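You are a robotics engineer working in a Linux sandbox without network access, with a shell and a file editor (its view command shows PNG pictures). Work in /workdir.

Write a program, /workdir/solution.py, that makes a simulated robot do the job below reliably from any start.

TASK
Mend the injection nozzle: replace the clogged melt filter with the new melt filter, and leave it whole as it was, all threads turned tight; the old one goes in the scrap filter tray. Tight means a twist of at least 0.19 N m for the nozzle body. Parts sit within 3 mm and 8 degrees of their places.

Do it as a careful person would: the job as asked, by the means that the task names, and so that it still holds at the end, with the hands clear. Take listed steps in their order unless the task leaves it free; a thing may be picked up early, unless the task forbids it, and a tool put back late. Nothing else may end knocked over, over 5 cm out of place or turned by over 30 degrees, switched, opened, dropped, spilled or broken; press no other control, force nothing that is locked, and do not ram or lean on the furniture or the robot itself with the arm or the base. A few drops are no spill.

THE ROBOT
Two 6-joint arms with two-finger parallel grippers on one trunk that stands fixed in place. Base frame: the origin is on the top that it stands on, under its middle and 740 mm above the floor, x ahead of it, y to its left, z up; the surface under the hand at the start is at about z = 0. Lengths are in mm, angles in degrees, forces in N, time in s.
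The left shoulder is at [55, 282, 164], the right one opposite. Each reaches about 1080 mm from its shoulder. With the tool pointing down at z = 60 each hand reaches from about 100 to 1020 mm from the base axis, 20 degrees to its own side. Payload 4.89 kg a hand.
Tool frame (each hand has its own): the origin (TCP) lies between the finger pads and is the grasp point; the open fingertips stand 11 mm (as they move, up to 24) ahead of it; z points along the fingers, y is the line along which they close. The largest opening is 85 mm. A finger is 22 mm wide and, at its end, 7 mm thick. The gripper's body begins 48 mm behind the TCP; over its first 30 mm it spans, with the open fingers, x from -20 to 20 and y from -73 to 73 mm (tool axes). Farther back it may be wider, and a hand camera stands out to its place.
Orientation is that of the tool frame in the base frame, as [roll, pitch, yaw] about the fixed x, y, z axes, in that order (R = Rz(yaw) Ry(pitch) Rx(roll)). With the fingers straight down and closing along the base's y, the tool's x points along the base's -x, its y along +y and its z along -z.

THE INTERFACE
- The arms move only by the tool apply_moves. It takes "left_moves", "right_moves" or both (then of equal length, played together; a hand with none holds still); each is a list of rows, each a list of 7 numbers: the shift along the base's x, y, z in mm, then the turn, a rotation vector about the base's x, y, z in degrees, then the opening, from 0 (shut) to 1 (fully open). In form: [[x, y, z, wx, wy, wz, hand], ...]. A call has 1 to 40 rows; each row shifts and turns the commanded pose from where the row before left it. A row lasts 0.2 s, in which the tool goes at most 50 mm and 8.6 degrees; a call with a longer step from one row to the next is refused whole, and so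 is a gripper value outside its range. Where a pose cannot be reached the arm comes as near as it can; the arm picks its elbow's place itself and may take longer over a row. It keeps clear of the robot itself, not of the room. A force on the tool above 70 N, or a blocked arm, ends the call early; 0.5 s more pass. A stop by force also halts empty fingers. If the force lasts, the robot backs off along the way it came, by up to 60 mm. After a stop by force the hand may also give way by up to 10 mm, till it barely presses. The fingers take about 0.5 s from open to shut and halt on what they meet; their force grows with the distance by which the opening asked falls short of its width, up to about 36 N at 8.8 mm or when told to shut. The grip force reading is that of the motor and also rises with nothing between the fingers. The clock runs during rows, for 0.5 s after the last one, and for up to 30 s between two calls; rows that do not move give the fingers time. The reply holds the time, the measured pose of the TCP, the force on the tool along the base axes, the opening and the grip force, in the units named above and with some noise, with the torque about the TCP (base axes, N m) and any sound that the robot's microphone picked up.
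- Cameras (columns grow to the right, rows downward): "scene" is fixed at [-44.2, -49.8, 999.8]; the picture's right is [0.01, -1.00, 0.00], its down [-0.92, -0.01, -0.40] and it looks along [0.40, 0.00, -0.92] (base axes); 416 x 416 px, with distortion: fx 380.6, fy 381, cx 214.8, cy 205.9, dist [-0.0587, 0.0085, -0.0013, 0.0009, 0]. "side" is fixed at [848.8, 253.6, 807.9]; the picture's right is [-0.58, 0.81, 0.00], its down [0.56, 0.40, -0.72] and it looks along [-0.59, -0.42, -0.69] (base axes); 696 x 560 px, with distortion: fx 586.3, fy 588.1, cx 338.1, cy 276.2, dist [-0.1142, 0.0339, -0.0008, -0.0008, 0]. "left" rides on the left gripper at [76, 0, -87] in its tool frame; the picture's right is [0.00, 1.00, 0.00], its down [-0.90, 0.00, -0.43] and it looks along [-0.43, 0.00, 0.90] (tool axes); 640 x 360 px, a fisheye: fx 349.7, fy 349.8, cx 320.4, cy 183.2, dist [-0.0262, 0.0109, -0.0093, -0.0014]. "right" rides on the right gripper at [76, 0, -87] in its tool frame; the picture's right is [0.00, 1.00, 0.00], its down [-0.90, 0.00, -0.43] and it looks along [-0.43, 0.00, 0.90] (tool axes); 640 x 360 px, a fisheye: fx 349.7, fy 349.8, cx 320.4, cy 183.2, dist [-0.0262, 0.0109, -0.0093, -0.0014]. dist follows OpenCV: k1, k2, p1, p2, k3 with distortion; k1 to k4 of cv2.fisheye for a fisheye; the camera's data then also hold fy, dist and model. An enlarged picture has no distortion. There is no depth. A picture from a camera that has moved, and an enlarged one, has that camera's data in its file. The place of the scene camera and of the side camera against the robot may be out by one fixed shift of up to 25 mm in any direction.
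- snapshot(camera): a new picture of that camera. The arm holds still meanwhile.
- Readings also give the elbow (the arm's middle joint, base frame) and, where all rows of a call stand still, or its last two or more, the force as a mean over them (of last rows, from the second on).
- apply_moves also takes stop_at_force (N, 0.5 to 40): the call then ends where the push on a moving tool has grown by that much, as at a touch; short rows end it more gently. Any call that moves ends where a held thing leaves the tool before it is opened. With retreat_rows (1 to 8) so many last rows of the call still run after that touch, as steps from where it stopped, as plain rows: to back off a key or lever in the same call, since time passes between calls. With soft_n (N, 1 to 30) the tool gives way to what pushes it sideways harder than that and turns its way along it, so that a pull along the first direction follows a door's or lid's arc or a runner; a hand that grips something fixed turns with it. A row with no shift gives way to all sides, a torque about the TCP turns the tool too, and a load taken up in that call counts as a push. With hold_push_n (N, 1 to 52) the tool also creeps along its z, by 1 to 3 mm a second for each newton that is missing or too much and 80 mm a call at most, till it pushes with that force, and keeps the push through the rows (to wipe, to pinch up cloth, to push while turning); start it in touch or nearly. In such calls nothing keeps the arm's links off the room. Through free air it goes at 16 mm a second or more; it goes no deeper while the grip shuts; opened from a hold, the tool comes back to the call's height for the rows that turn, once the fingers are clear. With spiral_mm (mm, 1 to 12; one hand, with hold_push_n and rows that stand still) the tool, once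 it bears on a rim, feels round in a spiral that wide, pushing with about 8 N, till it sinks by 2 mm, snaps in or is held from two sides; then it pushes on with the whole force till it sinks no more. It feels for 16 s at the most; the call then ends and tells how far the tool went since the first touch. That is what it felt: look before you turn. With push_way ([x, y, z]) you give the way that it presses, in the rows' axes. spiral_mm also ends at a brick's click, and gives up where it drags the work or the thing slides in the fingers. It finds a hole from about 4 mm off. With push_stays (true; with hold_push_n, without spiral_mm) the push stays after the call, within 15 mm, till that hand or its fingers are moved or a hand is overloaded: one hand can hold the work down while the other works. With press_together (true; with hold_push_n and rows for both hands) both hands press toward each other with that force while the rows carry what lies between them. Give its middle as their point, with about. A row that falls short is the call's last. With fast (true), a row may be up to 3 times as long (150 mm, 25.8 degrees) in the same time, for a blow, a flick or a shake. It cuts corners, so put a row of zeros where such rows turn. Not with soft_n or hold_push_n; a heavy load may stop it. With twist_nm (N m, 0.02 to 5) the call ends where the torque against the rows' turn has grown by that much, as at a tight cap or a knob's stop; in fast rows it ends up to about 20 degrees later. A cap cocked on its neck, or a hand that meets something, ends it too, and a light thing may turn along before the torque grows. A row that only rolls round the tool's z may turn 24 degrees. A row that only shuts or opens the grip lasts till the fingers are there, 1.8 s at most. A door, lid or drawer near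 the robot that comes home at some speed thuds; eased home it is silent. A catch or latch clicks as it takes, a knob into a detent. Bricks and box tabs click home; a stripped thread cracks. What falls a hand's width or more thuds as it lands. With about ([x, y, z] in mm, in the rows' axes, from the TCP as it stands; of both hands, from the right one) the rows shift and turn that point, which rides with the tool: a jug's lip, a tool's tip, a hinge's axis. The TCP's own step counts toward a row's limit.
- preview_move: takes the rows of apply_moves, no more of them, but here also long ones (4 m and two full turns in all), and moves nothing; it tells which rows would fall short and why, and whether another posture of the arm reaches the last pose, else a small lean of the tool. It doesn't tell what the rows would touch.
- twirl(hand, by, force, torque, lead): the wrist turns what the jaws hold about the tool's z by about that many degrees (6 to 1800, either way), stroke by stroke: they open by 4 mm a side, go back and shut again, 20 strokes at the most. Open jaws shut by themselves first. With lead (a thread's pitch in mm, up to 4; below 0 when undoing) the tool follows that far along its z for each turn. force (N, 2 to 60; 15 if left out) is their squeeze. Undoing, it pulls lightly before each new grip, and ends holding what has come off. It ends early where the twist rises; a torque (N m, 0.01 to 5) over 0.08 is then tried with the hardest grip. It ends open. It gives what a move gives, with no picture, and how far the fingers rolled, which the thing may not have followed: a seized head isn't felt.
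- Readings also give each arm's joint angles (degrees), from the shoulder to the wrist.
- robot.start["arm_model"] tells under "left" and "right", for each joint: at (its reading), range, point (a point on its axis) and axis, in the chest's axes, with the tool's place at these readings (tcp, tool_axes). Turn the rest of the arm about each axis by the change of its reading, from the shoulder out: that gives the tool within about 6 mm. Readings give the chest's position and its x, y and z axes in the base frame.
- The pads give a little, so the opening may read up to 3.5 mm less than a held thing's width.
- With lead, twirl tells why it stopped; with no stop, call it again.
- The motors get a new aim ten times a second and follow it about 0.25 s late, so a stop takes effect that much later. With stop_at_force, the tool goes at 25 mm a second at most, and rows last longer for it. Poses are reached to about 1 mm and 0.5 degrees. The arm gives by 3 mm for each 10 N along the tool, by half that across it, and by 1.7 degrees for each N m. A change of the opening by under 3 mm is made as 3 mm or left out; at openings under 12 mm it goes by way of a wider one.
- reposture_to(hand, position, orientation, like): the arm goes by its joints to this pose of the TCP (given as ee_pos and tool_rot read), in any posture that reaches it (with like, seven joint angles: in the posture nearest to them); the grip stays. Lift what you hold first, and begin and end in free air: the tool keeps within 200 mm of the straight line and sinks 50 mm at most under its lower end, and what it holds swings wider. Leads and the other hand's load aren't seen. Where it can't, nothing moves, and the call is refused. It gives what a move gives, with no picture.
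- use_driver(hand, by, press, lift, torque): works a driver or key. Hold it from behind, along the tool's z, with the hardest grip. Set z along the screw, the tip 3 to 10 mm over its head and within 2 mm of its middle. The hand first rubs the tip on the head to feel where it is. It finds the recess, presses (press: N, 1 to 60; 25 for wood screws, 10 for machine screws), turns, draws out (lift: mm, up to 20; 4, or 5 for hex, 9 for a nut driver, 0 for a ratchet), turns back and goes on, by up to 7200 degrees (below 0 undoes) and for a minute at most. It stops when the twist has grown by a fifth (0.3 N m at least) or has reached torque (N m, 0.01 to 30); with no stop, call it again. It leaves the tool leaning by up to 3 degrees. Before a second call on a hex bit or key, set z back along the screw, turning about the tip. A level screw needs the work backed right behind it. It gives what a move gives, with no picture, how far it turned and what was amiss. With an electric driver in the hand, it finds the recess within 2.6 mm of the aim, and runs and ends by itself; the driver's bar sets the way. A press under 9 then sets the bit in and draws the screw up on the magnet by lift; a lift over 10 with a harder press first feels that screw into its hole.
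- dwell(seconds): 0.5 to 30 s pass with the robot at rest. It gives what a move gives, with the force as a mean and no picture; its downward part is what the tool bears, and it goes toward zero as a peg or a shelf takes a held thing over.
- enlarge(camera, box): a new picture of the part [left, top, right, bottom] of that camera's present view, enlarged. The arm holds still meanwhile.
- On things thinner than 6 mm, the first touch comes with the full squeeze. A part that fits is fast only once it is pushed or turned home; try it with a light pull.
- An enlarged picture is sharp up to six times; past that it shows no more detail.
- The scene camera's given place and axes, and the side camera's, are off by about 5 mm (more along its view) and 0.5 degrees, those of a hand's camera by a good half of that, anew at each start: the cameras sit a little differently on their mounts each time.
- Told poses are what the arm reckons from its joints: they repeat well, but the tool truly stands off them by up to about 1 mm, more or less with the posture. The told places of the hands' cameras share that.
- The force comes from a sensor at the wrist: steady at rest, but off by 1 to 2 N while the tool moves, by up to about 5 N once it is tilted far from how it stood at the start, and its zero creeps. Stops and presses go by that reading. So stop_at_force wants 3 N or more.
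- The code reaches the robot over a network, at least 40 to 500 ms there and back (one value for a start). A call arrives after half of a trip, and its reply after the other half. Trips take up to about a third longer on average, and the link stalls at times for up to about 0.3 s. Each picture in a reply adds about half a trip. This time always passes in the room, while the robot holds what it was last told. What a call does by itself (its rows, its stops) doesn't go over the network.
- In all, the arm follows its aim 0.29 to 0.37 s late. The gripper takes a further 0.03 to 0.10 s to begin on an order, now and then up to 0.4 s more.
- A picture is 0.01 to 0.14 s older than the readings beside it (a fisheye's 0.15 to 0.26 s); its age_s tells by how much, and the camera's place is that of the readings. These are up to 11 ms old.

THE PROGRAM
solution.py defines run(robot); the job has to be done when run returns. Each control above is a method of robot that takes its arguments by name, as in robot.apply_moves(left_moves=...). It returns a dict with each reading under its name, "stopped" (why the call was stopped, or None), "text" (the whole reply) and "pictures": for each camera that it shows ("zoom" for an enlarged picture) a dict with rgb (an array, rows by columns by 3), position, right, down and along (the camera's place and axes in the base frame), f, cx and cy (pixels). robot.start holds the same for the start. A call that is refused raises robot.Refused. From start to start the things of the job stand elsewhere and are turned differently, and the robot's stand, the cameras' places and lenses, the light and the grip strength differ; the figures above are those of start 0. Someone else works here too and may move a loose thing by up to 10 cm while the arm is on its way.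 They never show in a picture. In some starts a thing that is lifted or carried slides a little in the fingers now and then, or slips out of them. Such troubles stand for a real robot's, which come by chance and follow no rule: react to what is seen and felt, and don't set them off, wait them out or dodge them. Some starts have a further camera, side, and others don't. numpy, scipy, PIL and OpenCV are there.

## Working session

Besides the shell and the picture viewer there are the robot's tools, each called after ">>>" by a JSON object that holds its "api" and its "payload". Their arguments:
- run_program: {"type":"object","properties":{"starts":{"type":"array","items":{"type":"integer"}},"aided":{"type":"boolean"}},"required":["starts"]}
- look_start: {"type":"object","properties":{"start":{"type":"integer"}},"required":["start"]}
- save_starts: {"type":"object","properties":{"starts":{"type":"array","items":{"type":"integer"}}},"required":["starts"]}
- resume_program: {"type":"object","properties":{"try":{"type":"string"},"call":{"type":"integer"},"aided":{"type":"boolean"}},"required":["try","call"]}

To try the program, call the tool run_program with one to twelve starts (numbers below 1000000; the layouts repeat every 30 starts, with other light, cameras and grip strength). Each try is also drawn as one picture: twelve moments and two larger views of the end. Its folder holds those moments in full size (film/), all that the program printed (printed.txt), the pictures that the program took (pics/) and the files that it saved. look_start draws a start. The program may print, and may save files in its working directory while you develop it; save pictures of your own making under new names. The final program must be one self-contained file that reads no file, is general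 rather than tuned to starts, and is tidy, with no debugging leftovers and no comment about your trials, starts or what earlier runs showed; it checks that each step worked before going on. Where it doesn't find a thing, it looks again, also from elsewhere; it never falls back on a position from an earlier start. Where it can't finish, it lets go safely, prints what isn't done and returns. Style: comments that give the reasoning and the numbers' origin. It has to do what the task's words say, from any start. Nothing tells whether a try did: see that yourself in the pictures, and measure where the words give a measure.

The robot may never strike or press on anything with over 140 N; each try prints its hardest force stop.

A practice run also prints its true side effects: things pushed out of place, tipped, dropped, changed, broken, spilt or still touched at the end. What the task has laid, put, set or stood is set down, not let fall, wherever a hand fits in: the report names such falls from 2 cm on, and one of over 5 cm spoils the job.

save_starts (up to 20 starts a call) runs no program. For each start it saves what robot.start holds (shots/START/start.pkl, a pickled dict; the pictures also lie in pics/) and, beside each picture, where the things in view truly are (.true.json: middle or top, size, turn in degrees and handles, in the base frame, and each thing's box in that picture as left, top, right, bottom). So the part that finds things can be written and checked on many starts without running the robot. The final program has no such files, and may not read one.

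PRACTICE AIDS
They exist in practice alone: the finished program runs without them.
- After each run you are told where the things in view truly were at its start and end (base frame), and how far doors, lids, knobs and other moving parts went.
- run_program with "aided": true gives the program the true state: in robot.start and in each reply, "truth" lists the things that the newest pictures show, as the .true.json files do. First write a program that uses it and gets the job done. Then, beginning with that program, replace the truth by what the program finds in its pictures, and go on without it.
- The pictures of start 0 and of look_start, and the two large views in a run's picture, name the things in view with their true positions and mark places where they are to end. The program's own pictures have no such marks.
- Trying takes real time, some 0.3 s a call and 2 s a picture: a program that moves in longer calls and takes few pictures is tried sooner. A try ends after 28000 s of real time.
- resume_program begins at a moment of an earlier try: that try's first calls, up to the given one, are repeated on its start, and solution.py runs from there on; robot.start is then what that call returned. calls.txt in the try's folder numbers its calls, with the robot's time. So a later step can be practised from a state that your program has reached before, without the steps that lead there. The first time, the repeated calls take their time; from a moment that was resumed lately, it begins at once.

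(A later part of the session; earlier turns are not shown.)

```bash
cd /workdir && wc -l src/* && cat src/g_job.py
```

```text
  149 src/a_base.py
   92 src/b_flat.py
  214 src/c_round.py
  271 src/d_arm.py
  172 src/e_cell.py
  214 src/f_look.py
  436 src/g_job.py
   37 src/x1.py
   75 src/z_dev.py
   48 src/z_res.py
 1708 total


class Handling(Looking):
    """Picking the parts up and putting them down."""

    def grasps(self, hand, part, tilts=TILTS):
        """Poses in which a hand can take a part, the best first."""
        if not part.lying:
            return hand.facing(part.foot + part.grip * UP, tilts)
        # Best is a slant toward the part's top by half the turn that will stand it up. The leading corner
        # of the pads goes past the part's axis, down to 2.5 mm over what the part lies on.
        axes = [part.axis, -part.axis] if part.reversible and part.axis[2] < 0.3 else [part.axis]
        poses = []
        for share, depth, side, axis in itertools.product((0.5, 0.4, 0.6, 0, -0.25, 0.25, -0.5),
                                                          (min(part.width / 2 - 2.5, 15), 4), (1, -1), axes):
            toward, lean = bearing(axis)
            slant = toward + 90 * (1 - side), side * share * lean
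            corner = part.middle + (part.waist - part.height / 2) * axis - depth * UP
            ahead = tool_axes([0, 0, 0, *slant]) @ (-11 * np.sign(slant[1]), 0, fingertips(part.width))
            poses.append((*(at_height(corner, max(corner[2], 2.5)) - ahead), *slant))
        return np.array(poses)

    def fetch(self, part, plans, hands=None):
        """Pick a part up. plans(hand) gives options, each a grasp and the poses that must be possible after it."""
        for _ in range(4):
            for hand in [] if part.lying else hands or self.hands[:1]:
                try:
                    return self.pick(hand, part, plans)
                except NoRoom:
                    continue
            self.ferry(part)
        raise NoRoom("the %s cannot be taken as it has to be" % part.name)

    def ferry(self, part):
        """Move a part, by whichever hand and grasp will do, to stand on a free spot near the fixture."""
        for hand in self.hands:
            try:
                self.pick(hand, part, lambda hand: self.grasps(hand, part)[:, None])
            except NoRoom:
                continue
            self.lift(hand)
            self.park(hand)
            return self.find_lost()
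        raise NoRoom("neither hand reaches the %s" % part.name)

    def pick(self, hand, part, plans):
        """Look at a part from just over it, go down round it and shut the fingers; returns the hand."""
        opening = part.width + 20
        for _ in range(4):
            options = np.array(plans(hand))
            if not len(options):
                raise NoRoom("the %s cannot be taken where it has to go" % part.name)
            top = self.stack_top() if self.mounted(part) else part.top[2] + part.lying * part.radius
            lifted = options[:, :1] + (0, 0, CARRY + (top - part.foot[2] if self.mounted(part) else 0), 0, 0)
            options = np.concatenate([options, lifted, backed(options[:, :1], top - options[:, :1, 2] + 70)], 1)
            grasp, *later, above = self.choose(hand, options, gripper_balls(opening), [part, "stack"])
            hand.jaws(opening)
            self.travel(hand, above, then=[grasp, *later])
            foot, yaw = part.foot, part.yaw
            if not part.lying and not self.measure(hand, part):
                break
            if np.linalg.norm(part.foot - foot) > 5 or abs(wrap(part.yaw - yaw)) > 12 and part is self.band:
                continue
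            grasp[:3] += part.foot - foot
            if not (hand.follow([backed(grasp, top - grasp[2] + 32)], 10, still=0)
                    or hand.follow([grasp], 5, stop_at_force=8)) and self.shut_on(hand, part, grasp):
                return hand
            hand.jaws(opening)
            hand.follow([above], 10)
            break
        raise self.lose(part, part.foot, "the %s is not where it was" % part.name)

    @staticmethod
    def lose(part, place, why):
        """Note that a part has to be searched for; returns the failure to raise."""
        part.foot, part.lost_at = None, place
        return Failed(why)

    def shut_on(self, hand, part, grasp):
        hand.settle(grasp)
        hand.jaws(0)
        log("took", part.name, hand.width, hand.pose - grasp, hand.force)
        if not -2.5 < hand.width - part.width < (6 if part.lying else 2.5):  # the terminal may stick out sideways
            return False
        hand.grip, part.foot = Grip(part, hand.pose, hand.width), None
        return True

    def let_go(self, hand, xy, z, margin=20):
        """Open in two steps, since a sudden opening can flick a light part."""
        part = hand.grip.part
        part.stand(xy, z)
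        part.yaw, hand.grip = hand.pose[3] + hand.grip.yaw, None
        hand.jaws(hand.width + 5, part.width + margin)
        return part

    def release(self, hand, xy, z):
        """Let go, draw back and see that the part stands where it was left."""
        part = self.let_go(hand, xy, z)
        top = self.stack_top() if self.mounted(part) else part.top[2]
        self.draw_back(hand, top + 70)
        if not self.measure(hand, part):
            raise self.lose(part, part.foot, "the %s did not stay where it was put" % part.name)

    def lift(self, hand):
        """Draw the held part straight up, until it is clear of the fixture or the tray."""
        foot = hand.grip.foot(hand.pose)
        under = np.linalg.norm(foot[:2] - self.plate[:2]) < 5
        height = max(self.stack_top() + COMFORT + 2 if under else CARRY, foot[2] + 15)
        stopped = hand.follow([hand.pose + (0, 0, height - foot[2], 0, 0)], 5, still=0, stop_at_force=30)
        log("lifted", hand.grip.part.name, hand.force, hand.width, stopped)
        self.check_load(hand)
        if stopped:
            raise Failed("the %s is caught as it rises" % hand.grip.part.name)

    def lower(self, hand, z, force):
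        """Go down until the held part bears on something; returns how far its foot then is over height z."""
        def over():
            return hand.grip.foot(hand.pose)[2] - z

        stopped = over() > 12 and hand.follow([hand.pose - (0, 0, over() - 8, 0, 0)], 5, 0, stop_at_force=force + 1)
        stopped = stopped or hand.follow([hand.pose - (0, 0, over() + 7, 0, 0)], 1.5, 0, stop_at_force=force)
        log("lowered", hand.grip.part.name, over(), hand.pose, hand.force, hand.width, bool(stopped))
        self.check_load(hand)
        if not stopped:
            raise Failed("the %s found no footing" % hand.grip.part.name)
        return over()

    def set_down(self, hand, z):
        if self.lower(hand, z, 4) > CARRY + 1:
            raise Failed("something is in the way under the %s" % hand.grip.part.name)
        self.release(hand, hand.grip.foot(hand.pose), z)

    def free_spots(self):
        """Bare table near the fixture where the working hand has room to pick a part up, the best first."""
        hand = self.hands[0]
        spots = grid(self.plate[0] + span(300, 15), self.plate[1] + span(300, 15), [0])
        disc = np.array([turn("z", a) @ (r, 0, 0) for a in range(0, 360, 30) for r in (15, 35, 55)], np.float32)
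        table = np.max([shown([view], "table", spots[:, None] + disc) for view in self.overview], 0)
        spots = spots[np.sort(table, 1)[:, 1] > 0.5]
        gap = self.distance(spots + 10 * UP)
        others = [self.plate[:2]] + [part.foot[:2] for part in self.parts if part.foot is not None]
        apart = np.linalg.norm(spots[:, None, :2] - np.array(others), axis=2)
        # 125 mm keeps the camera, which stands out 107 mm, off the other parts at any yaw.
        cost = apart[:, 0] + 5 * np.maximum(125 - apart.min(1), 0) + 5 * np.maximum(55 - gap, 0)
        order = np.argsort(cost)[:150]
        poses = np.array([(x, y, 40, hand.heading((x, y)) + yaw, 0) for x, y, _ in spots[order]
                          for yaw in range(-135, 136, 45)]).reshape(-1, 5)
        if not len(poses):
            raise NoRoom("there is no free spot on the table")
        cramped = (self.room(hand, poses, gripper_balls(63)) < COMFORT - 1).reshape(len(order), -1).mean(1)
        return spots[order[np.argsort(cost[order] + 150 * cramped + 1000 * (cramped == 1))]]

    def park(self, hand):
        """Stand the held part on a free spot of the table."""
        grip = hand.grip
        if abs(grip.tilt) > 60:
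            return self.lay_down(hand)
        options = [[grip.pose(spot, z, yaw) for z in (1, CARRY, 100)] for some in np.array_split(self.free_spots(), 15)
                   for turns in (slice(0, 7), slice(7, None)) for spot in some for yaw in hand.yaws(spot)[turns]]
        down, above, _ = self.choose(hand, options, hand.tool())
        log("parking", grip.part.name, down)
        self.travel(hand, above, then=[down])
        self.set_down(hand, 0)

    def lay_down(self, hand):
        """Lay a part that cannot be stood up from this hold on a free spot, turned so that it can from the next."""
        slant = -45 * np.sign(hand.grip.tilt)
        options = [[(x, y, 50, yaw, hand.pose[4]), (x, y, 30, yaw, hand.pose[4]), (x, y, 30, yaw, slant), (x, y, 120, yaw, slant)]
                   for x, y, _ in self.free_spots()[:60] for yaw in hand.yaws((x, y))]
        above, down, *_ = self.choose(hand, options, gripper_balls(hand.width + 20))
        self.travel(hand, above, then=[down])
        self.abandon(hand)

    def mount(self, hand, yaws):
        """Carry the held part over the fixture, at one of some yaws, and lower it until it rests."""
        grip, top, z = hand.grip, self.stack_top(), hand.grip.part.rest
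        options = [[grip.pose(self.plate, height, yaw) for height in (top + COMFORT + 2, top + 5, z)] for yaw in yaws]
        above, near, down = self.choose(hand, options, hand.tool(), ["stack"])
        self.travel(hand, above, then=[down])
        hand.follow([near], 10, stop_at_force=6)
        hand.settle(near)
        over = self.lower(hand, z, 6)
        for spiral in (3, 5):
            if over > 2.5:  # on a rim, unless the part has slid in the fingers
                hand.send([], still=10, hold_push_n=10, spiral_mm=spiral, push_way=[0, 0, -1])
                self.check_load(hand)
                over = grip.foot(hand.pose)[2] - z
                log("spiral", over, hand.pose - down, hand.force)
        if over > 7:
            raise Failed("the %s does not go home" % grip.part.name)
        self.release(hand, self.plate, z)

    def abandon(self, hand):
        """Give up a hold. If the part is still between the fingers, first bring it down on what is under it."""
        part = hand.grip.part
        part.lost_at, hand.grip = hand.grip.foot(hand.pose), None
        if hand.width > 3:
            hand.follow([at_height(hand.pose, 20)], 1.5, 0, stop_at_force=4)
            hand.jaws(hand.width + 5, part.width + 20)

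    def recover(self):
        """After a step has failed: put down what is held, and find what is lost."""
        for hand in self.hands:
            if hand.grip:
                hand.send([], still=3)
                if abs(hand.width - hand.grip.width) > 3:
                    self.abandon(hand)
                else:
                    self.lift(hand)
                    self.park(hand)
        self.find_lost()

    def find_lost(self):
        for part in self.parts:
            if part.foot is None and part.lost_at is not None:
                self.search(part, part.lost_at, 200)


PITCH = 2.0  # mm a turn
TIGHT = 0.19  # N m


class Job(Handling):
    """The steps. Each begins from wherever its part is, so that it can be tried again."""

    def at_fixture(self, part, z, yaw):
        return np.array([*self.plate[:2], z + part.grip, yaw, 0.0])

    def band_grasps(self):
        """Yaws at which the fingers miss the terminal; first those at which the camera sees it."""
        return [self.band.yaw + side + more for side in (180, 0) for more in (0, 20, -20, 40, -40)]

    def take_off_band(self):
        band = self.band
        if self.mounted(band):
            hand = self.fetch(band, lambda hand: [[self.at_fixture(band, band.foot[2], yaw)] for yaw in self.band_grasps()])
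            self.lift(hand)
            self.park(hand)

    def stroke(self):
        """The lowest and highest yaw between which the hand can turn the body."""
        hand, body = self.hands[0], self.body
        options = [[self.at_fixture(body, body.seat, hand.heading(self.plate) + yaw) for yaw in np.linspace(a, a + size, 21)]
                   for size in (300, 240, 180, 120, 60) for a in np.arange(-150, 151 - size, 30)]
        poses = self.choose(hand, options, gripper_balls(body.width + 20), ["stack"])
        return poses[0, 3], poses[-1, 3]

    def take_body(self, yaw, yaws):
        """Grip the body on its thread, with the other arm clear of a stroke over these yaws."""
        body = self.body
        hand = self.pick(self.hands[0], body, lambda hand: [[self.at_fixture(body, body.foot[2], y) for y in (yaw, *yaws)]])
        return hand

    def regrip(self, hand, yaw, z):
        """Let the body go, turn the wrist back and take it again."""
        body = self.let_go(hand, self.plate, z, margin=12)
        hand.roll(yaw - hand.pose[3], 0, 23)
        grasp = self.at_fixture(body, z, yaw)
        hand.follow([grasp], 10)
        if not self.shut_on(hand, body, grasp):
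            raise Failed("the nozzle body cannot be gripped again")

    def take_off_body(self):
        body = self.body
        if not self.mounted(body):
            return
        low, high = self.stroke()
        z = body.foot[2]
        hand = self.take_body(low, np.linspace(low, high, 7))
        self.body_home = self.body_home if self.body_home is not None else body.yaw
        left = (body.rest - z) / PITCH * 360 + 40
        for _ in range(40):
            if left > 5:
                if hand.pose[3] > high - 5:
                    self.regrip(hand, low, z)
                before = hand.pose[3]
                stopped = hand.roll(min(high - before, left), PITCH, 15, still=1)
                log("undo", left, hand.pose, hand.force, hand.torque, stopped)
                left -= hand.pose[3] - before
                z = min(z + PITCH * (hand.pose[3] - before) / 360, body.rest)
            elif hand.follow([hand.pose + (0, 0, 6, 0, 0)], 1.5, 0, stop_at_force=14):  # 5 N of that is its weight
                self.check_load(hand)
                hand.follow([self.at_fixture(body, z, hand.pose[3])], 5)
                left = 120
            else:
                self.lift(hand)
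                return self.park(hand)
        self.let_go(hand, self.plate, z)
        raise Failed("the nozzle body does not come off its thread")

    def tray_places(self, hand, tilt):
        """Poses that stand the old filter in the tray, in its middle if that can be reached."""
        spots = placed([(u, v, TRAY_FLOOR + self.old.grip) for u in (0, 20, -20, 35, -35) for v in (0, 15, -15)], self.tray)
        poses = np.concatenate([hand.facing(spot, [tilt]) for spot in spots])
        return np.stack([poses, poses + (0, 0, 45, 0, 0)], 1)

    def onward_plans(self, hand, part, places):
        """Options for a filter, which may be turned on the way but must keep its tilt in the hand."""
        options = []
        for tilt in TILTS:
            try:
                place = self.choose(hand, places(hand, tilt), gripper_balls(part.width + 20), [part, "stack"])
            except NoRoom:
                continue
            options += [[grasp, *place] for grasp in self.grasps(hand, part, [tilt])]
        return options

    def scrap_old_filter(self):
        old = self.old
        if self.in_tray(old):
            return
        hand = self.fetch(old, lambda hand: self.onward_plans(hand, old, self.tray_places), self.hands)
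        self.lift(hand)
        for _ in range(3):
            down, above = self.choose(hand, self.tray_places(hand, hand.grip.tilt), hand.tool())
            self.travel(hand, above, then=[down])
            view = hand.glance()
            tray, score = find_pattern([view], TRAY, self.tray, 140, np.arange(0, 180, 30), 20)
            there = pattern_score([view], TRAY, self.tray[None])[0]
            log("tray", tray, score, "known", self.tray, there)
            if there > max(0.3, score - 0.2):
                self.set_down(hand, TRAY_FLOOR)
                if self.in_tray(old):
                    return
                raise Failed("the clogged filter is not in the tray")
            self.find_tray([view], self.tray, 140)
        raise Failed("the scrap tray does not stay put")

    def fit_new_filter(self):
        new = self.new

        def places(hand, tilt):
            poses = hand.facing((*self.plate[:2], new.seat + new.grip), [tilt])
            return np.stack([poses, poses + (0, 0, 30, 0, 0)], 1)

        if not self.mounted(new):
            hand = self.fetch(new, lambda hand: self.onward_plans(hand, new, places))
            self.lift(hand)
            self.mount(hand, hand.yaws(self.plate))

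    def put_back(self, part, yaws, home):
        """Take a part at one of yaws() and mount it turned as it was at home."""
        hand = self.fetch(part, lambda hand: [[(*part.foot[:2], part.foot[2] + part.grip, yaw, 0),
                                               self.at_fixture(part, part.rest, yaw + home - part.yaw)] for yaw in yaws(hand)])
        self.lift(hand)
        self.mount(hand, [home - hand.grip.yaw])

    def screw_on_body(self):
        body = self.body
        if not self.mounted(body):
            # The thread takes wherever the body is set on, and is tight 4 degrees short of three turns later.
            self.put_back(body, lambda hand: hand.yaws(body.foot), self.body_home - 4)
        low, high = self.stroke()
        z = body.foot[2]
        hand = self.take_body(high, np.linspace(low, high, 7))
        zero, slow, twist = hand.torque[2], 0, 0.0
        for _ in range(60):
            if hand.pose[3] < low + 8:
                self.regrip(hand, high, z)
            before = hand.pose[3]
            if slow:  # once the twist has risen, go on in small steps and read it at rest
                hand.roll(-5, PITCH, 2, still=3)
                twist = hand.torque[2] - zero
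                slow = slow + 1 if twist > 0.05 or slow < 4 else 0
            else:
                slow = int(bool(hand.roll(low - before, PITCH, 12, still=2, twist_nm=0.12, soft_n=3)))
            z = max(z + PITCH * (hand.pose[3] - before) / 360, body.seat)
            log("do up", slow, (body.rest - z) * 180, hand.pose, hand.force, hand.torque, twist)
            if twist > 0.15 and z > body.seat + PITCH / 2:  # stiff half a turn or more too soon: cocked
                self.release(hand, self.plate, z)
                self.take_off_body()
                raise Failed("the nozzle body does not run down its thread")
            if twist > 1.5 * TIGHT or slow > 15:
                break
        held = hand.torque[2]
        self.release(hand, self.plate, body.seat)
        log("tight", held - hand.torque[2])
        if held - hand.torque[2] < TIGHT + 0.02:  # the sensor's zero creeps, so compare with the empty hand
            raise Failed("the nozzle body is not tight")

    def slide_on_band(self):
        band = self.band
        if not self.mounted(band):
            self.put_back(band, lambda hand: self.band_grasps(), self.band_home)
        log("band yaw", band.yaw, self.band_home)
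        if abs(wrap(band.yaw - self.band_home)) > 4:
            self.take_off_band()
            raise Failed("the heater band's terminal does not point as it did")

    def stand_clear(self):
        for hand in self.hands:
            if hand.pose[2] < 250:
                self.travel(hand, hand.unwound(hand.rests()[0]))

    def persist(self, step):
        for tries_left in range(7, -1, -1):
            try:
                self.recover()
                return step()
            except Failed as why:
                log("FAILED", step.__name__, str(why))
                if not tries_left:
                    raise

    def steps(self):
        return [(self.take_off_band, "take the heater band off"),
                (self.take_off_body, "unscrew the nozzle body"),
                (self.scrap_old_filter, "put the clogged filter in the scrap tray"),
                (self.fit_new_filter, "put the new filter in"),
                (self.screw_on_body, "screw the nozzle body on tight"),
                (self.slide_on_band, "put the heater band back"),
                (self.stand_clear, "take the hands clear")]

    def find_things(self):
        self.survey()
        self.band_home, self.body_home = self.band.yaw, None

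    def give_up(self):
        for hand in self.hands:
            if hand.grip:
                self.abandon(hand)
        with contextlib.suppress(Failed):
            for hand in self.hands:
                self.draw_back(hand, 200)


def run(robot):
    job = Job(robot)
    steps = [(job.find_things, "find the things")] + job.steps()
    try:
        while steps:
            job.persist(steps[0][0])
            steps.pop(0)
    except (Failed, robot.Refused) as why:
        print("Stopped because %s. Not done: %s." % (why, "; ".join(words for _, words in steps)))
        job.give_up()
```

```bash
cd /workdir && sed -n 1,110p runs/020_start14/log.txt | cut -c1-220 | tail -70
```

```text
#69 t=166 parking nozzle body [273.9 115.6  64.3  41.2   0.2]
#69 t=166 travel left [273.9 115.6  78.3  41.2   0.2] room 12.00 need 11.00 tries 20 wait 0 start 12.00
#73 t=180 lowered nozzle body 0.81 [274.5 115.8  64.1  41.3   0. ] [ 0.3  0.7 -3.2] 34.90 True
#76 t=185 measured nozzle body [273.8 116.4   0. ] 0.67 off [-1.   0.4  0. ] sight [0.4 0.3]   TRUE [275.0, 116.0, 45.0] yaw -24.0 tilt 0
#76 t=185 hexagon 6.00 0.58 was 5.80   TRUE [275.0, 116.0, 45.0] yaw -24.0 tilt 0
#76 t=185 STEP scrap_old_filter
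#77 t=189 travel left [199.   10.7 158.   21.8   0. ] room 12.00 need 11.00 tries 0 wait 0 start 12.00
#80 t=192 measured clogged filter [199.5  10.   42. ] 0.51 off [ 0.5 -0.8  0. ] sight [0.5 0.2]   TRUE [200.0, 10.0, 65.0] yaw -91.0 tilt 0
#83 t=199 took clogged filter 18.00 [ 0.2 -0.6  0.2 -0.  -0.1] [ 0.4 -1.9  1. ]
#84 t=201 lifted clogged filter [-0.1  0.3 -1.7] 18.00 None
#84 t=201 travel left [161.5 213.2  92.   46.7  -0.1] room 11.56 need 11.00 tries 0 wait 0 start 12.00
#87 t=206 tray [164.  213.2  97.5] 0.67 known [161.5 213.2  93.8] 0.65   TRUE [162.0, 212.0, 4.0] yaw -85.0 tilt None
#89 t=213 lowered clogged filter 1.00 [161.3 212.2  48.2  46.7  -0.1] [-0.4  0.6 -0.4] 18.00 False
#89 t=213 FAILED scrap_old_filter the clogged filter found no footing
#91 t=216 lifted clogged filter [ 0.   0.3 -1.1] 18.00 None
#91 t=216 parking clogged filter [ 94.  100.7  44.2  15.8  -0.1]
#91 t=216 travel left [ 94.  100.7  58.2  15.8  -0.1] room 11.80 need 11.00 tries 15 wait 0 start 12.00
#95 t=230 lowered clogged filter -0.10 [ 94.7 100.6  43.1  16.    0.1] [-0.3  0.   0.5] 18.00 True
#98 t=234 measured clogged filter [ 94.4 101.1   0. ] 0.69 off [-0.2  0.5  0. ] sight [0.5 0.1]   TRUE [95.0, 101.0, 23.0] yaw -96.0 tilt 0
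#99 t=238 travel left [ 94.4 101.1 116.   15.8   0. ] room 12.00 need 11.00 tries 0 wait 0 start 12.00
#102 t=240 measured clogged filter [ 94.4 101.1   0. ] 0.69 off [0. 0. 0.] sight [0.5 0.1]   TRUE [95.0, 101.0, 23.0] yaw -96.0 tilt 0
#105 t=248 took clogged filter 18.00 [ 0.1 -0.1  0.5 -0.2 -0.2] [-0.2 -0.1  0.1]
#106 t=250 lifted clogged filter [-0.5  0.4 -1.2] 18.00 None
#106 t=250 travel left [161.5 213.2  92.   46.7  -0.2] room 12.00 need 11.00 tries 7 wait 0 start 12.00
#109 t=254 tray [164.  213.2  97.5] 0.67 known [161.5 213.2  93.8] 0.66   TRUE [162.0, 212.0, 4.0] yaw -85.0 tilt None
#111 t=261 lowered clogged filter 0.80 [161.6 213.3  48.3  46.7  -0.2] [ 0.   0.2 -0.3] 18.00 False
#111 t=261 FAILED scrap_old_filter the clogged filter found no footing
#113 t=264 lifted clogged filter [ 0.  -0.1 -1.3] 18.00 None
#113 t=264 parking clogged filter [ 94.1 100.8  44.5  15.8  -0.2]
#113 t=264 travel left [ 94.1 100.8  58.5  15.8  -0.2] room 11.50 need 11.00 tries 15 wait 0 start 12.00
#117 t=278 lowered clogged filter -0.20 [ 94.2 100.2  43.3  16.   -0.1] [-0.1  0.6  0.9] 18.00 True
#120 t=283 measured clogged filter [ 94.  101.3   0. ] 0.69 off [0.  1.1 0. ] sight [0.5 0.1]   TRUE [95.0, 101.0, 23.0] yaw -95.0 tilt 0
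#121 t=286 travel left [ 94.  101.3 116.   15.8   0. ] room 12.00 need 11.00 tries 0 wait 0 start 12.00
#124 t=288 measured clogged filter [ 94.3 101.    0. ] 0.69 off [ 0.2 -0.2  0. ] sight [0.5 0.1]   TRUE [95.0, 101.0, 23.0] yaw -95.0 tilt 0
#127 t=296 took clogged filter 18.00 [-0.1 -0.2  0.4  0.2 -0. ] [-0.1  0.2  0.8]
#128 t=298 lifted clogged filter [-0.1 -0.3 -0.9] 18.00 None
#128 t=298 travel left [161.5 213.2  92.   46.7  -0. ] room 12.00 need 11.00 tries 7 wait 0 start 12.00
#131 t=302 tray [164.  213.2  97.5] 0.67 known [161.5 213.2  93.8] 0.67   TRUE [162.0, 212.0, 4.0] yaw -85.0 tilt None
#133 t=309 lowered clogged filter 1.10 [162.5 212.8  48.5  46.7   0.1] [ 0.   0.4 -0.3] 18.00 False
#133 t=309 FAILED scrap_old_filter the clogged filter found no footing
#135 t=312 lifted clogged filter [ 0.2  0.3 -1.4] 18.00 None
#135 t=312 parking clogged filter [ 93.9 100.7  44.4  15.8  -0. ]
#135 t=312 travel left [ 93.9 100.7  58.4  15.8  -0. ] room 11.60 need 11.00 tries 15 wait 0 start 12.00
#139 t=326 lowered clogged filter -0.10 [ 93.9 100.8  43.3  15.6  -0.2] [-0.2 -0.3  0.9] 18.00 True
#142 t=330 measured clogged filter [ 93.7 102.    0. ] 0.69 off [-0.5  1.1  0. ] sight [0.5 0.1]   TRUE [95.0, 102.0, 23.0] yaw -96.0 tilt 0
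#143 t=334 travel left [ 93.7 102.  116.   15.8   0. ] room 12.00 need 11.00 tries 0 wait 0 start 12.00
#146 t=336 measured clogged filter [ 93.8 101.9   0. ] 0.70 off [ 0.1 -0.1  0. ] sight [0.5 0.1]   TRUE [95.0, 102.0, 23.0] yaw -96.0 tilt 0
#150 t=346 took clogged filter 18.00 [ 0.5  0.  -0.2 -0.2 -0.1] [0.  0.2 0.3]
#151 t=348 lifted clogged filter [-0.6  0.2 -0.8] 18.00 None
#151 t=348 travel left [161.5 213.2  92.   46.7  -0.1] room 12.00 need 11.00 tries 7 wait 0 start 12.00
#154 t=352 tray [166.5 213.2  97.5] 0.67 known [161.5 213.2  93.8] 0.67   TRUE [162.0, 212.0, 4.0] yaw -85.0 tilt None
#156 t=359 lowered clogged filter 1.80 [162.  212.7  48.6  46.4   0. ] [-0.6 -0.1 -0.8] 18.00 False
#156 t=359 FAILED scrap_old_filter the clogged filter found no footing
#158 t=362 lifted clogged filter [-0.3  0.5 -1.2] 18.00 None
#158 t=362 parking clogged filter [ 94.5 100.9  43.8  15.8  -0.1]
#158 t=362 travel left [ 94.5 100.9  57.8  15.8  -0.1] room 12.00 need 11.00 tries 15 wait 0 start 12.00
#162 t=376 lowered clogged filter 0.10 [ 94.9 101.2  42.9  16.   -0.5] [0.  0.4 0.3] 18.00 True
#165 t=381 measured clogged filter [ 94.6 101.9   0. ] 0.69 off [-0.1  0.8  0. ] sight [0.5 0.1]   TRUE [96.0, 102.0, 23.0] yaw -95.0 tilt 0
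#166 t=385 travel left [ 94.6 101.9 116.   16.    0. ] room 12.00 need 11.00 tries 0 wait 0 start 12.00
#169 t=387 measured clogged filter [ 94.7 101.8   0. ] 0.69 off [ 0.1 -0.1  0. ] sight [0.5 0.1]   TRUE [96.0, 102.0, 23.0] yaw -95.0 tilt 0
#172 t=394 took clogged filter 18.00 [-0.4  0.2  0.6  0.   0.1] [-0.1  0.2  0.3]
#173 t=396 lifted clogged filter [-0.3  0.1 -1.3] 18.00 None
#173 t=396 travel left [161.5 213.2  92.   46.7   0.1] room 12.00 need 11.00 tries 7 wait 0 start 12.00
#176 t=400 tray [164.  213.2  97.5] 0.67 known [161.5 213.2  93.8] 0.66   TRUE [162.0, 212.0, 4.0] yaw -85.0 tilt None
#178 t=407 lowered clogged filter -0.20 [161.7 212.9  47.4  46.7   0.2] [-0.3  0.1  0. ] 18.00 False
#178 t=407 FAILED scrap_old_filter the clogged filter found no footing
#180 t=410 lifted clogged filter [-0.9  0.4 -0.9] 18.00 None
#180 t=410 parking clogged filter [ 93.7 100.7  44.6  15.8   0.1]
#180 t=410 travel left [ 93.7 100.7  58.6  15.8   0.1] room 11.40 need 11.00 tries 15 wait 0 start 12.00
#184 t=423 lowered clogged filter 0.10 [ 93.6 100.7  43.7  15.9   0.1] [ 0.3 -0.1  0.1] 18.00 True
```

```bash
cd /workdir && cat src/d_arm.py src/e_cell.py
```

```text
# A pose of a hand is (x, y, z, yaw, tilt). At yaw 0 the fingers point down and close along y, with the
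# camera toward -x. The tilt is about the closing line, so the pads stay upright on a standing part.

TILTS = (0, 10, -10, 20, -20, 30, -30, 40, -40, 50, -50)


def tool_axes(poses):
    poses = np.asarray(poses, float)
    return turn("z", poses[..., 3]) @ turn("y", poses[..., 4]) @ np.diag([-1.0, 1.0, -1.0])


def at_height(poses, z):
    poses = np.array(poses, float)
    poses[..., 2] = z
    return poses


def backed(poses, distance):
    """Poses drawn back along the fingers."""
    poses = np.array(poses, float)
    poses[..., :3] -= np.asarray(distance)[..., None] * tool_axes(poses)[..., 2]
    return poses


def sampled(corners, step):
    """Poses along straight lines, at most step mm and 7.5 degrees apart (a row may turn 8.6)."""
    path = [np.array(corners[:1], float)]
    for a, b in zip(corners, corners[1:]):
        rows = max(np.linalg.norm((b - a)[:3]) / step, np.linalg.norm((b - a)[3:]) / 7.5)
        path.append(np.linspace(a, b, math.ceil(rows) + 1)[1:])
    return np.vstack(path)


def placed(points, place):
    """Points of a thing in the base frame, for its place (x, y, yaw)."""
    return np.asarray(points, float) @ turn("z", place[2]).T + (place[0], place[1], 0)


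def fingertips(opening):
    """How far the fingertips stand ahead of the TCP: they swing on an arc, from 24 mm shut to 11 mm open."""
    return 24 - 13 * (opening / 85) ** 2.5


def gripper_balls(opening):
    """Balls (x, y, z, radius) in the tool frame that enclose the fingers (the first 12), hand and camera."""
    tip = fingertips(opening)
    finger = [(x, opening / 2 + 3.5, tip - back, 5) for x in (-6, 6) for back in (5, 15, 27)]
    links = [(0, opening / 2 + 10, tip - 44, 15), (0, 44 + 0.11 * opening, -56, 20), (0, 22, -74, 25)]
    rest = [(0, 0, -112, 44), (0, 0, -150, 42), (0, 0, -195, 42), (83, 0, -98, 24), (55, 0, -122, 15),
            (-42, 0, -105, 26)]
    return np.array([(x, side * y, z, r) for x, y, z, r in finger + links for side in (1, -1)] + rest, float)


def ball_gap(centres, radii, other_centres, other_radii):
    """Least gap between two sets of balls, for each pose."""
    squares = ((centres ** 2).sum(-1)[..., None] + (other_centres ** 2).sum(-1)[..., None, :]
               - 2 * centres @ other_centres.swapaxes(-1, -2))
    return (np.sqrt(np.maximum(squares, 0)) - radii[:, None] - other_radii).min((-1, -2))


class Solid:
    """A box whose upright edges are rounded by a radius; with no length and width it is a cylinder."""

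    def __init__(self, centre, half, radius=0.0, axes=np.eye(3)):
        self.centre, self.half, self.radius, self.axes = np.array(centre, float), np.array(half, float), radius, axes

    def distance(self, points):
        q = np.abs((points - self.centre) @ self.axes) - self.half
        level = np.linalg.norm(np.maximum(q[..., :2], 0), axis=-1) + np.minimum(q[..., :2].max(-1), 0) - self.radius
        return np.hypot(np.maximum(level, 0), np.maximum(q[..., 2], 0)) + np.minimum(np.maximum(level, q[..., 2]), 0)

    def balls(self, step):
        """Centres of balls that fill the solid."""
        reach = self.half + (self.radius, self.radius, 0)
        points = self.centre + grid(*[np.linspace(-r, r, int(2 * r / step) + 2) for r in reach]) @ self.axes.T
        return points[self.distance(points) < 1]


def post(xy, radius, height):
    return Solid((xy[0], xy[1], height / 2), (0, 0, height / 2), radius)


def block(place, half_u, half_v, height):
    return Solid((place[0], place[1], height / 2), (half_u, half_v, height / 2), axes=turn("z", place[2]))


class Grip:
    """How a part sits in the hand that has shut on it at a pose."""

    def __init__(self, part, pose, width):
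        if part.reversible and part.axis @ tool_axes(pose)[:, 2] > 0:
            part.foot, part.axis = part.top, -part.axis
        axis = turn("z", -pose[3]) @ part.axis
        lean = math.degrees(math.atan2(axis[0], axis[2]))
        self.part, self.width = part, width
        self.tilt = pose[4] - lean  # of the hand, when the part is upright
        self.offset = turn("y", -lean) @ turn("z", -pose[3]) @ (pose[:3] - part.foot) * (1, 0, 1)  # foot to TCP
        self.yaw = part.yaw - pose[3]
        rim = np.array([turn("z", a) @ (part.radius - 4, 0, h) for a in range(0, 360, 45) for h in (4, 16, 28)])
        self.balls = np.column_stack([(rim - self.offset) @ tool_axes([0, 0, 0, 0, self.tilt]), np.full(len(rim), 4)])

    def pose(self, xy, z, yaw):
        """The pose of the hand, at a yaw, that has the part upright with its foot at (xy, z)."""
        return np.array([*(turn("z", yaw) @ self.offset + (xy[0], xy[1], z)), yaw, self.tilt])

    def foot(self, pose):
        return pose[:3] - turn("z", pose[3]) @ turn("y", pose[4] - self.tilt) @ self.offset


class Hand:
    """One arm with its gripper and camera. Link lengths are those of robot.start["arm_model"]."""

    def __init__(self, robot, side):
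        self.robot, self.side = robot, side
        self.sign = 1 if side == "right" else -1
        self.shoulder = np.array([60.0, -420.0 * self.sign, 164.0])
        self.update(robot.start)
        self.opening = min(self.width, 85.0)
        self.lens = robot.start["pictures"][side]
        self.lens_frame = self.axes, self.pose[:3]
        self.trim = np.zeros(6)
        self.grip = None

    def update(self, reply):
        position = np.array(reply[self.side + "_ee_pos"], float)
        self.axes = Rotation.from_euler("xyz", reply[self.side + "_tool_rot"], degrees=True).as_matrix()
        yaw = math.degrees(math.atan2(-self.axes[0, 1], self.axes[1, 1]))
        along = turn("z", -yaw) @ self.axes[:, 2]
        self.pose = self.unwound([*position, yaw, math.degrees(math.atan2(-along[0], -along[2]))])
        self.force = np.array(reply[self.side + "_wrist_force"], float)
        self.torque = np.array(reply[self.side + "_wrist_torque"], float)
        self.width = reply[self.side + "_width"]

    def heading(self, points):
        """Direction of the arm's plane for a wrist over these points: the wrist sits 134 mm inward of it."""
        d = np.asarray(points, float)[..., :2] - self.shoulder[:2]
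        aside = np.arcsin(np.minimum(134 / np.linalg.norm(d, axis=-1), 1))
        return np.degrees(np.arctan2(d[..., 1], d[..., 0]) - self.sign * aside)

    def unwound(self, poses):
        """The same poses with the yaw that the last joint, good for less than a full turn, would take."""
        poses = np.array(poses, float)
        heading = self.heading(poses[..., :3] - 242 * tool_axes(poses)[..., 2])
        poses[..., 3] = heading + wrap(poses[..., 3] - heading)
        return poses

    def body(self, poses, tool):
        """Balls (centres, radii) round the arm and its tool at each pose, and the slack to its own limits."""
        axes = tool_axes(poses)
        wrist = poses[:, :3] - 242 * axes[..., 2]
        heading = self.heading(wrist)
        ahead, left = (turn("z", heading)[..., i] for i in (0, 1))
        inward = self.sign * left
        link = np.cross(axes[..., 2], left)
        link /= np.linalg.norm(link, axis=1, keepdims=True)
        knuckle = wrist - 100 * link
        fore_end = knuckle - 127 * inward
        out, up = ((fore_end - self.shoulder) * ahead).sum(1), fore_end[:, 2] - self.shoulder[2]
        reach = np.hypot(out, up)
        rise = np.arctan2(up, out) + np.arccos(np.clip((425 ** 2 + reach ** 2 - 392 ** 2) / (850 * reach), -1, 1))
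        elbow = self.shoulder + 425 * (np.cos(rise)[:, None] * ahead + np.sin(rise)[:, None] * UP)
        roll = np.degrees(np.arctan2(-(axes[..., 1] * link).sum(1), -(axes[..., 0] * link).sum(1)))
        roll = poses[:, 3] - heading + wrap(roll - poses[:, 3] + heading)
        root = self.shoulder + 138 * inward
        top = np.broadcast_to(self.shoulder, root.shape)
        chains = [(top - 130 * UP, top, 3, 70, 70), (top, root, 3, 62, 62), (root, elbow + 138 * inward, 8, 54, 54),
                  (elbow + 138 * inward, elbow, 3, 60, 60), (elbow + 7 * inward, fore_end, 12, 60, 40),
                  (elbow + 45 * inward, fore_end + 25 * inward, 12, 60, 40),  # the forearm is as wide as its joints
                  (fore_end, knuckle, 4, 44, 44), (knuckle, wrist, 3, 44, 44)]
        centres = np.concatenate([np.linspace(a, b, n, axis=1) for a, b, n, *_ in chains]
                                 + [poses[:, None, :3] + tool[:, :3] @ axes.transpose(0, 2, 1)], 1)
        radii = np.concatenate([np.linspace(a, b, n) for *_, n, a, b in chains] + [tool[:, 3]])
        # The controller keeps the tool about 16 mm farther than these balls from the arm's own column,
        # shoulder and upper arm, which are the first 14.
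        own = ball_gap(centres[:, -len(tool):], tool[:, 3], centres[:, :14], radii[:14]) - 16
        # The links reach 817 mm and fold to 120 mm, the last joint turns 175 degrees either way, and
        # the wrist cannot come over the shoulder.
        return centres, radii, np.min([815 - reach, reach - 125, 172 - np.abs(roll), own,
                                       np.linalg.norm((wrist - self.shoulder)[:, :2], axis=1) - 160], 0)

    def tool(self):
        """Balls round the gripper as it is now, and round its load."""
        return np.vstack([gripper_balls(max(self.opening, self.width))] + ([self.grip.balls] if self.grip else []))

    def yaws(self, point, swing=0):
        """Yaws to try at a point; those that take about a given swing of the wrist come first."""
        yaws = np.arange(-165, 166, 15.0)
        now = self.pose[3] - self.heading(self.pose)
        return self.heading(point) + yaws[np.argsort(np.abs(np.abs(yaws - now) - swing) + 0.2 * np.abs(yaws))]

    def facing(self, point, tilts=TILTS, swing=0):
        """Poses that have the TCP at a point, the plainest first."""
        return np.array([(*point, yaw, tilt) for tilt in tilts for yaw in self.yaws(point, swing)])

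    def rests(self):
        """Poses in which this arm waits high up, ahead of its shoulder or swung to either side."""
        return [np.array([*(self.shoulder + turn("z", h) @ (470, 134 * self.sign, 0))[:2], 440, h, 0])
                for h in self.sign * np.array([0, -45, -90, 25])]

    def rows(self, steps):
        return [[*map(float, step), self.opening / 85] for step in steps]

    def steps(self, path):
        """Shifts and turns that lead through poses from where the hand is measured to be."""
        places = np.vstack([self.pose[:3], path[:, :3]])
        axes = np.concatenate([self.axes[None], tool_axes(path)])
        turns = Rotation.from_matrix(axes[1:] @ axes[:-1].transpose(0, 2, 1)).as_rotvec(degrees=True)
        return np.hstack([np.diff(places, axis=0), turns])

    def send(self, steps, still=0, **options):
        """Play steps, then so many rows at rest; returns why they were stopped, or None."""
        rows = self.rows(list(steps) + [np.zeros(6)] * still)
        for start in range(0, len(rows), 40):
            reply = self.robot.apply_moves(**{self.side + "_moves": rows[start:start + 40]}, **options)
            self.update(reply)
            if reply["stopped"]:
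                return reply["stopped"]
        return None

    def follow(self, corners, step, still=2, **options):
        path = sampled([self.pose, *corners], step)[1:]
        return self.send(self.steps(path), still, **options) if len(path) else None

    def can_follow(self, corners):
        """Whether the controller, which has its own margins, would take this way."""
        path = sampled([self.pose, *corners], 40)
        path = path[::-math.ceil(len(path) / 40)][::-1]
        return "fall short" not in self.robot.preview_move(**{self.side + "_moves": self.rows(self.steps(path))})["text"]

    def settle(self, goal):
        """Take out what is left of an error; the joints do not follow steps under about 0.4 mm."""
        for _ in range(2):
            if (np.abs(self.pose - goal) > (0.5, 0.5, 1, 1, 0.5)).any():
                self.follow([goal], 10)

    def roll(self, degrees, lead, step, still=0, **options):
        """Turn about the upright, anticlockwise from above if positive, rising by lead mm a turn."""
        rows = max(1, math.ceil(abs(degrees) / step))
        return self.send([np.array([0, 0, lead / 360, 0, 0, 1]) * degrees / rows] * rows, still, **options)

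    def jaws(self, *openings):
        """Go through these openings in mm; a row that only changes the grip lasts till the fingers are there."""
        self.opening = openings[-1]
        rows = [[0.0] * 6 + [min(opening / 85, 1.0)] for opening in openings]
        self.update(self.robot.apply_moves(**{self.side + "_moves": rows + rows[-1:]}))

    def masked(self, picture):
        """A view from this hand's camera, with the fingers and their load marked as hiding what is behind."""
        view = View(picture, self.trim)
        balls = np.vstack([gripper_balls(self.width)[:18]] + ([self.grip.balls] if self.grip else []))
        view.hide(self.pose[:3] + balls[:, :3] @ self.axes.T, 1.25 * balls[:, 3])
        return view

    def glance(self):
        return self.masked(self.robot.snapshot(camera=self.side)["pictures"][self.side])

    def close_up(self, points, margin):
        """An enlarged picture of some points with a margin in mm round them."""
        axes, position = self.lens_frame
        moved = self.axes @ axes.T
        camera = {**self.lens, **{k: moved @ self.lens[k] for k in ("right", "down", "along")},
                  "position": self.pose[:3] + moved @ (self.lens["position"] - position)}
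        view = View(camera, self.trim)
        uv = view.pixels(points)
        height, width = view.rgb.shape[:2]
        half = np.clip(np.ptp(uv, axis=0).max() / 2 + margin * view.scale(np.mean(points, 0)), 40, height / 2)
        u, v = np.clip((uv.min(0) + uv.max(0)) / 2, half, (width - half, height - half))
        box = [int(u - half), int(v - half), int(u + half), int(v + half)]
        return self.masked(self.robot.enlarge(camera=self.side, box=box)["pictures"]["zoom"])


COMFORT = 12.0  # mm of clearance beyond which one way is as good as another
STUB_TOP = 58.0  # the threaded stub on the fixture, which the filter stands in
TRAY_FLOOR = 4.0
CARRY = 15.0  # a part crosses the table this low, so that it comes to little harm if it slips


class NoRoom(Failed):
    """No pose or way was found in which the arm clears everything."""


class Cell:
    """What stands where, and how the arms get about among it."""

    def __init__(self, robot):
        self.robot = robot
        self.hands = [Hand(robot, "left"), Hand(robot, "right")]  # the one that works at the fixture comes first
        # The palm is 48 mm behind the TCP and must clear the tip; the fingertips reach 24 mm ahead
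        # and must clear the hexagon, the stub and the table. That fixes the grip heights.
        self.band = Part("heater band", BAND, width=43, radius=27, height=32, grip=26, waist=22, rest=62, seat=62,
                         reversible=True)
        self.body = Part("nozzle body", BODY, width=35, radius=24, height=90, grip=63, waist=47, rest=46, seat=40)
        self.old, self.new = (Part(name, FILTER, width=18, radius=9, height=46, grip=43, waist=25, rest=42, seat=42,
                                   reversible=True) for name in ("clogged filter", "new filter"))
        self.parts = [self.band, self.body, self.old, self.new]
        self.plate = self.tray = self.leaflet = self.block = None  # each as (x, y, yaw)
        self.floor = 0.0  # the tool stays above this, which is raised while things are unaccounted for
        self.margin = 0.0  # added to the arms' distance from each other and from their limits

    def other(self, hand):
        return self.hands[hand is self.hands[0]]

    def mounted(self, part):
        return part.foot is not None and part.foot[2] > 35 and np.linalg.norm(part.foot[:2] - self.plate[:2]) < 5

    def in_tray(self, part):
        offset = (part.middle - (*self.tray[:2], 0)) @ turn("z", self.tray[2])
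        return (np.abs(offset) < (60, 40, 32)).all()

    def stack_top(self):
        """Height of the highest thing on the fixture's axis."""
        return max([STUB_TOP] + [part.top[2] for part in self.parts if self.mounted(part)])

    def fittings(self):
        """The solids on or in which a part can come to rest: the fixture's plate and clamps, and the tray."""
        solids = [] if self.plate is None else [block(self.plate, 62, 42, 14), block(self.plate, 44, 22, 34)]
        return solids + [block((*placed([u, v, 0], self.tray)[:2], self.tray[2]), du, dv, 25)
                         for u, v, du, dv in ((62, 0, 3, 45), (-62, 0, 3, 45), (0, 42, 65, 3), (0, -42, 65, 3))
                         if self.tray is not None]

    def obstacles(self, ignore=()):
        """The other known solids. To ignore "stack" is to ignore the stub and all that is on it."""
        solids = [post((0, 0), 55, 100), post((-35, 0), 45, 900)]  # the camera mast between the arms
        if self.plate is not None:
            solids += [post(self.plate, 28, 40)] + ([] if "stack" in ignore else [post(self.plate, 14, STUB_TOP)])
        if self.block is not None:
            solids += [block(self.block, 46, 21, 18)]
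        if self.leaflet is not None:  # the sheet, and the prop behind it
            axes = turn("z", self.leaflet[2])
            solids += [Solid(placed(on_board([(210, 152)])[0], self.leaflet), (213, 5, 154), axes=axes @ turn("x", -30)),
                       Solid(placed([0, 45, 75], self.leaflet), (115, 55, 75), axes=axes)]
        return solids + [part.solid() for part in self.parts if part.foot is not None and part not in ignore
                         and not ("stack" in ignore and self.mounted(part))]

    def distance(self, points, ignore=()):
        """From each point to the nearest known solid."""
        return np.min([solid.distance(points) for solid in self.fittings() + self.obstacles(ignore)], 0)

    def room(self, hand, poses, tool, ignore=(), waits=None, skim=COMFORT - 3):
        """Least clearance of an arm with its tool at each pose (rows), for each pose of the other arm (columns)."""
        centres, radii, slack = hand.body(poses, tool)
        # The table's height is known far better than anything on it, so at rest 3 mm over it is room enough.
        lowest = (centres[:, -len(tool):, 2] - tool[:, 3]).min(1) - self.floor + skim
        alone = np.min([slack - self.margin, lowest, (self.distance(centres, ignore) - radii).min(1)], 0)
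        return np.minimum(np.minimum(alone[:, None], self.apart(hand, centres, radii, waits)), COMFORT)

    def apart(self, hand, centres, radii, waits=None):
        """Clearance between the arms; the controller wants about 35 mm more than these balls show."""
        other = self.other(hand)
        others, other_radii, _ = other.body(np.array(waits or [other.pose] + other.rests()), gripper_balls(85))
        return np.column_stack([ball_gap(centres, radii, balls, other_radii) for balls in others]) - 35 - self.margin

    def choose(self, hand, options, tool, ignore=()):
        """Of options, each a row of poses, the first with room to spare or else the roomiest."""
        options = hand.unwound(options) if len(options) else np.zeros((0, 1, 5))
        best, most = None, -1.0
        for some in np.array_split(options, options[..., 0].size // 500 + 1):
            if len(some) and most < COMFORT - 1:
                room = self.room(hand, some.reshape(-1, 5), tool, ignore)
                room = room.reshape(*some.shape[:2], -1).min(1).max(1)
                if room.max() > most + 1:
                    best, most = some[np.argmax(room > room.max() - 0.5)], room.max()
        if best is None:
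            raise NoRoom("there is no room for the %s arm" % hand.side)
        return best

    def routes(self, hand, goal):
        """Ways to a pose, the shortest (with a load, the lowest) first; then detours drawn at random."""
        def cost(route):
            route = np.array(route)
            weights = 1 + (route[1:, 2] + route[:-1, 2]) / 40 if hand.grip else 1
            return (np.linalg.norm(np.diff(route, axis=0)[:, :3], axis=1) * weights).sum()

        start = hand.pose
        ends = [(at_height(start, max(rise, start[2])), at_height(goal, max(fall, goal[2])))
                for rise, fall in itertools.product((0, 80, 120, 170, 220, 300, 360), repeat=2)]
        plain = []
        for a, b in ends:  # up, across or round the shoulder, and down
            middle = (a + b) / 2
            out = np.array([a, middle, b])[:, :2] - hand.shoulder[:2]
            radii = np.linalg.norm(out, axis=1)
            middle[:2] += out[1] * ((radii[0] + radii[2]) / (2 * radii[1]) - 1)
            plain += [(start, a, b, goal), (start, a, middle, b, goal)]
        for share in np.linspace(0.1, 0.9, 9) if hand.grip else []:  # level, with one step up or down
            step = start + share * (goal - start)
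            plain.append((start, at_height(step, start[2]), at_height(step, goal[2]), goal))
        yield from sorted({np.round(route, 1).tobytes(): route for route in plain}.values(), key=cost)
        chance = np.random.default_rng(0)
        for size in np.linspace(0.2, 1, 300):
            a, b = ends[chance.integers(len(ends))]
            via = [a + share * (b - a) + size * chance.normal(0, (90, 90, 70, 50, 15)) for share in (0.3, 0.7)]
            yield start, a, *via, b, goal

    def travel(self, hand, goal, then=(), make_way=True):
        """Go to a pose by a clear way. The other arm makes way for that, and for the poses that then follow."""
        other = self.other(hand)
        waits = [other.pose] + (other.rests() if make_way else [])
        tool = hand.tool()
        later = self.apart(hand, *hand.body(np.array([goal, *then]), tool)[:2], waits).min(0)
        start, end = self.room(hand, np.array([hand.pose, goal]), tool, (), waits, 0)
        need = min(max(start.max(), 6), np.minimum(end, later).max()) - 1
        most = -np.inf
        for tries, route in enumerate(self.routes(hand, goal)):
            path = sampled(route, 12)
            # A cramped start is forgiven, as long as the room grows by a millimetre with each step.
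            credit = np.maximum(need + 1 - start.max() - np.arange(len(path)), 0)
            room = np.minimum((self.room(hand, path, tool, (), waits, 0) + credit[:, None]).min(0), later)
            if room.max() > most + 0.5:
                most, way, wait = room.max(), route[1:], np.argmax(room > room.max() - 0.5)
            if most >= need or (tries > 110 and most > 4):
                break
        log("travel", hand.side, goal, "room", most, "need", need, "tries", tries, "wait", wait, "start", start.max())
        if most < -1:
            raise NoRoom("there is no clear way for the %s arm" % hand.side)
        if wait:
            try:
                self.travel(other, waits[wait], make_way=False)
            except NoRoom:  # this arm is in the way of that, so it steps aside first
                self.travel(hand, hand.rests()[0], make_way=False)
                self.travel(other, waits[wait], make_way=False)
                return self.travel(hand, goal, then, make_way=False)
        if not hand.can_follow([*way, *then[:1]]):
            self.margin += 8
            raise NoRoom("the %s arm cannot go the way that was planned" % hand.side)
        stopped = hand.follow(way, 20 if hand.grip else 40)
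        self.check_load(hand)
        if stopped or np.abs(hand.pose - goal).max() > 6:
            raise Failed("the %s arm did not get where it was sent (%s)" % (hand.side, stopped or "it fell short"))

    def draw_back(self, hand, z):
        """Take an empty hand up toward height z: straight up or, near the end of its reach, along its fingers."""
        rise = z - hand.pose[2]
        if rise > 5:
            options = [[pose] for way in rise * np.array([1, 0.7, 0.4])
                       for pose in (hand.pose + (0, 0, way, 0, 0), backed(hand.pose, way))]
            hand.follow(self.choose(hand, options, hand.tool(), self.parts + ["stack"]), 15)

    @staticmethod
    def check_load(hand):
        if hand.grip and abs(hand.width - hand.grip.width) > 3:
            raise Failed("the %s left the fingers" % hand.grip.part.name)
```

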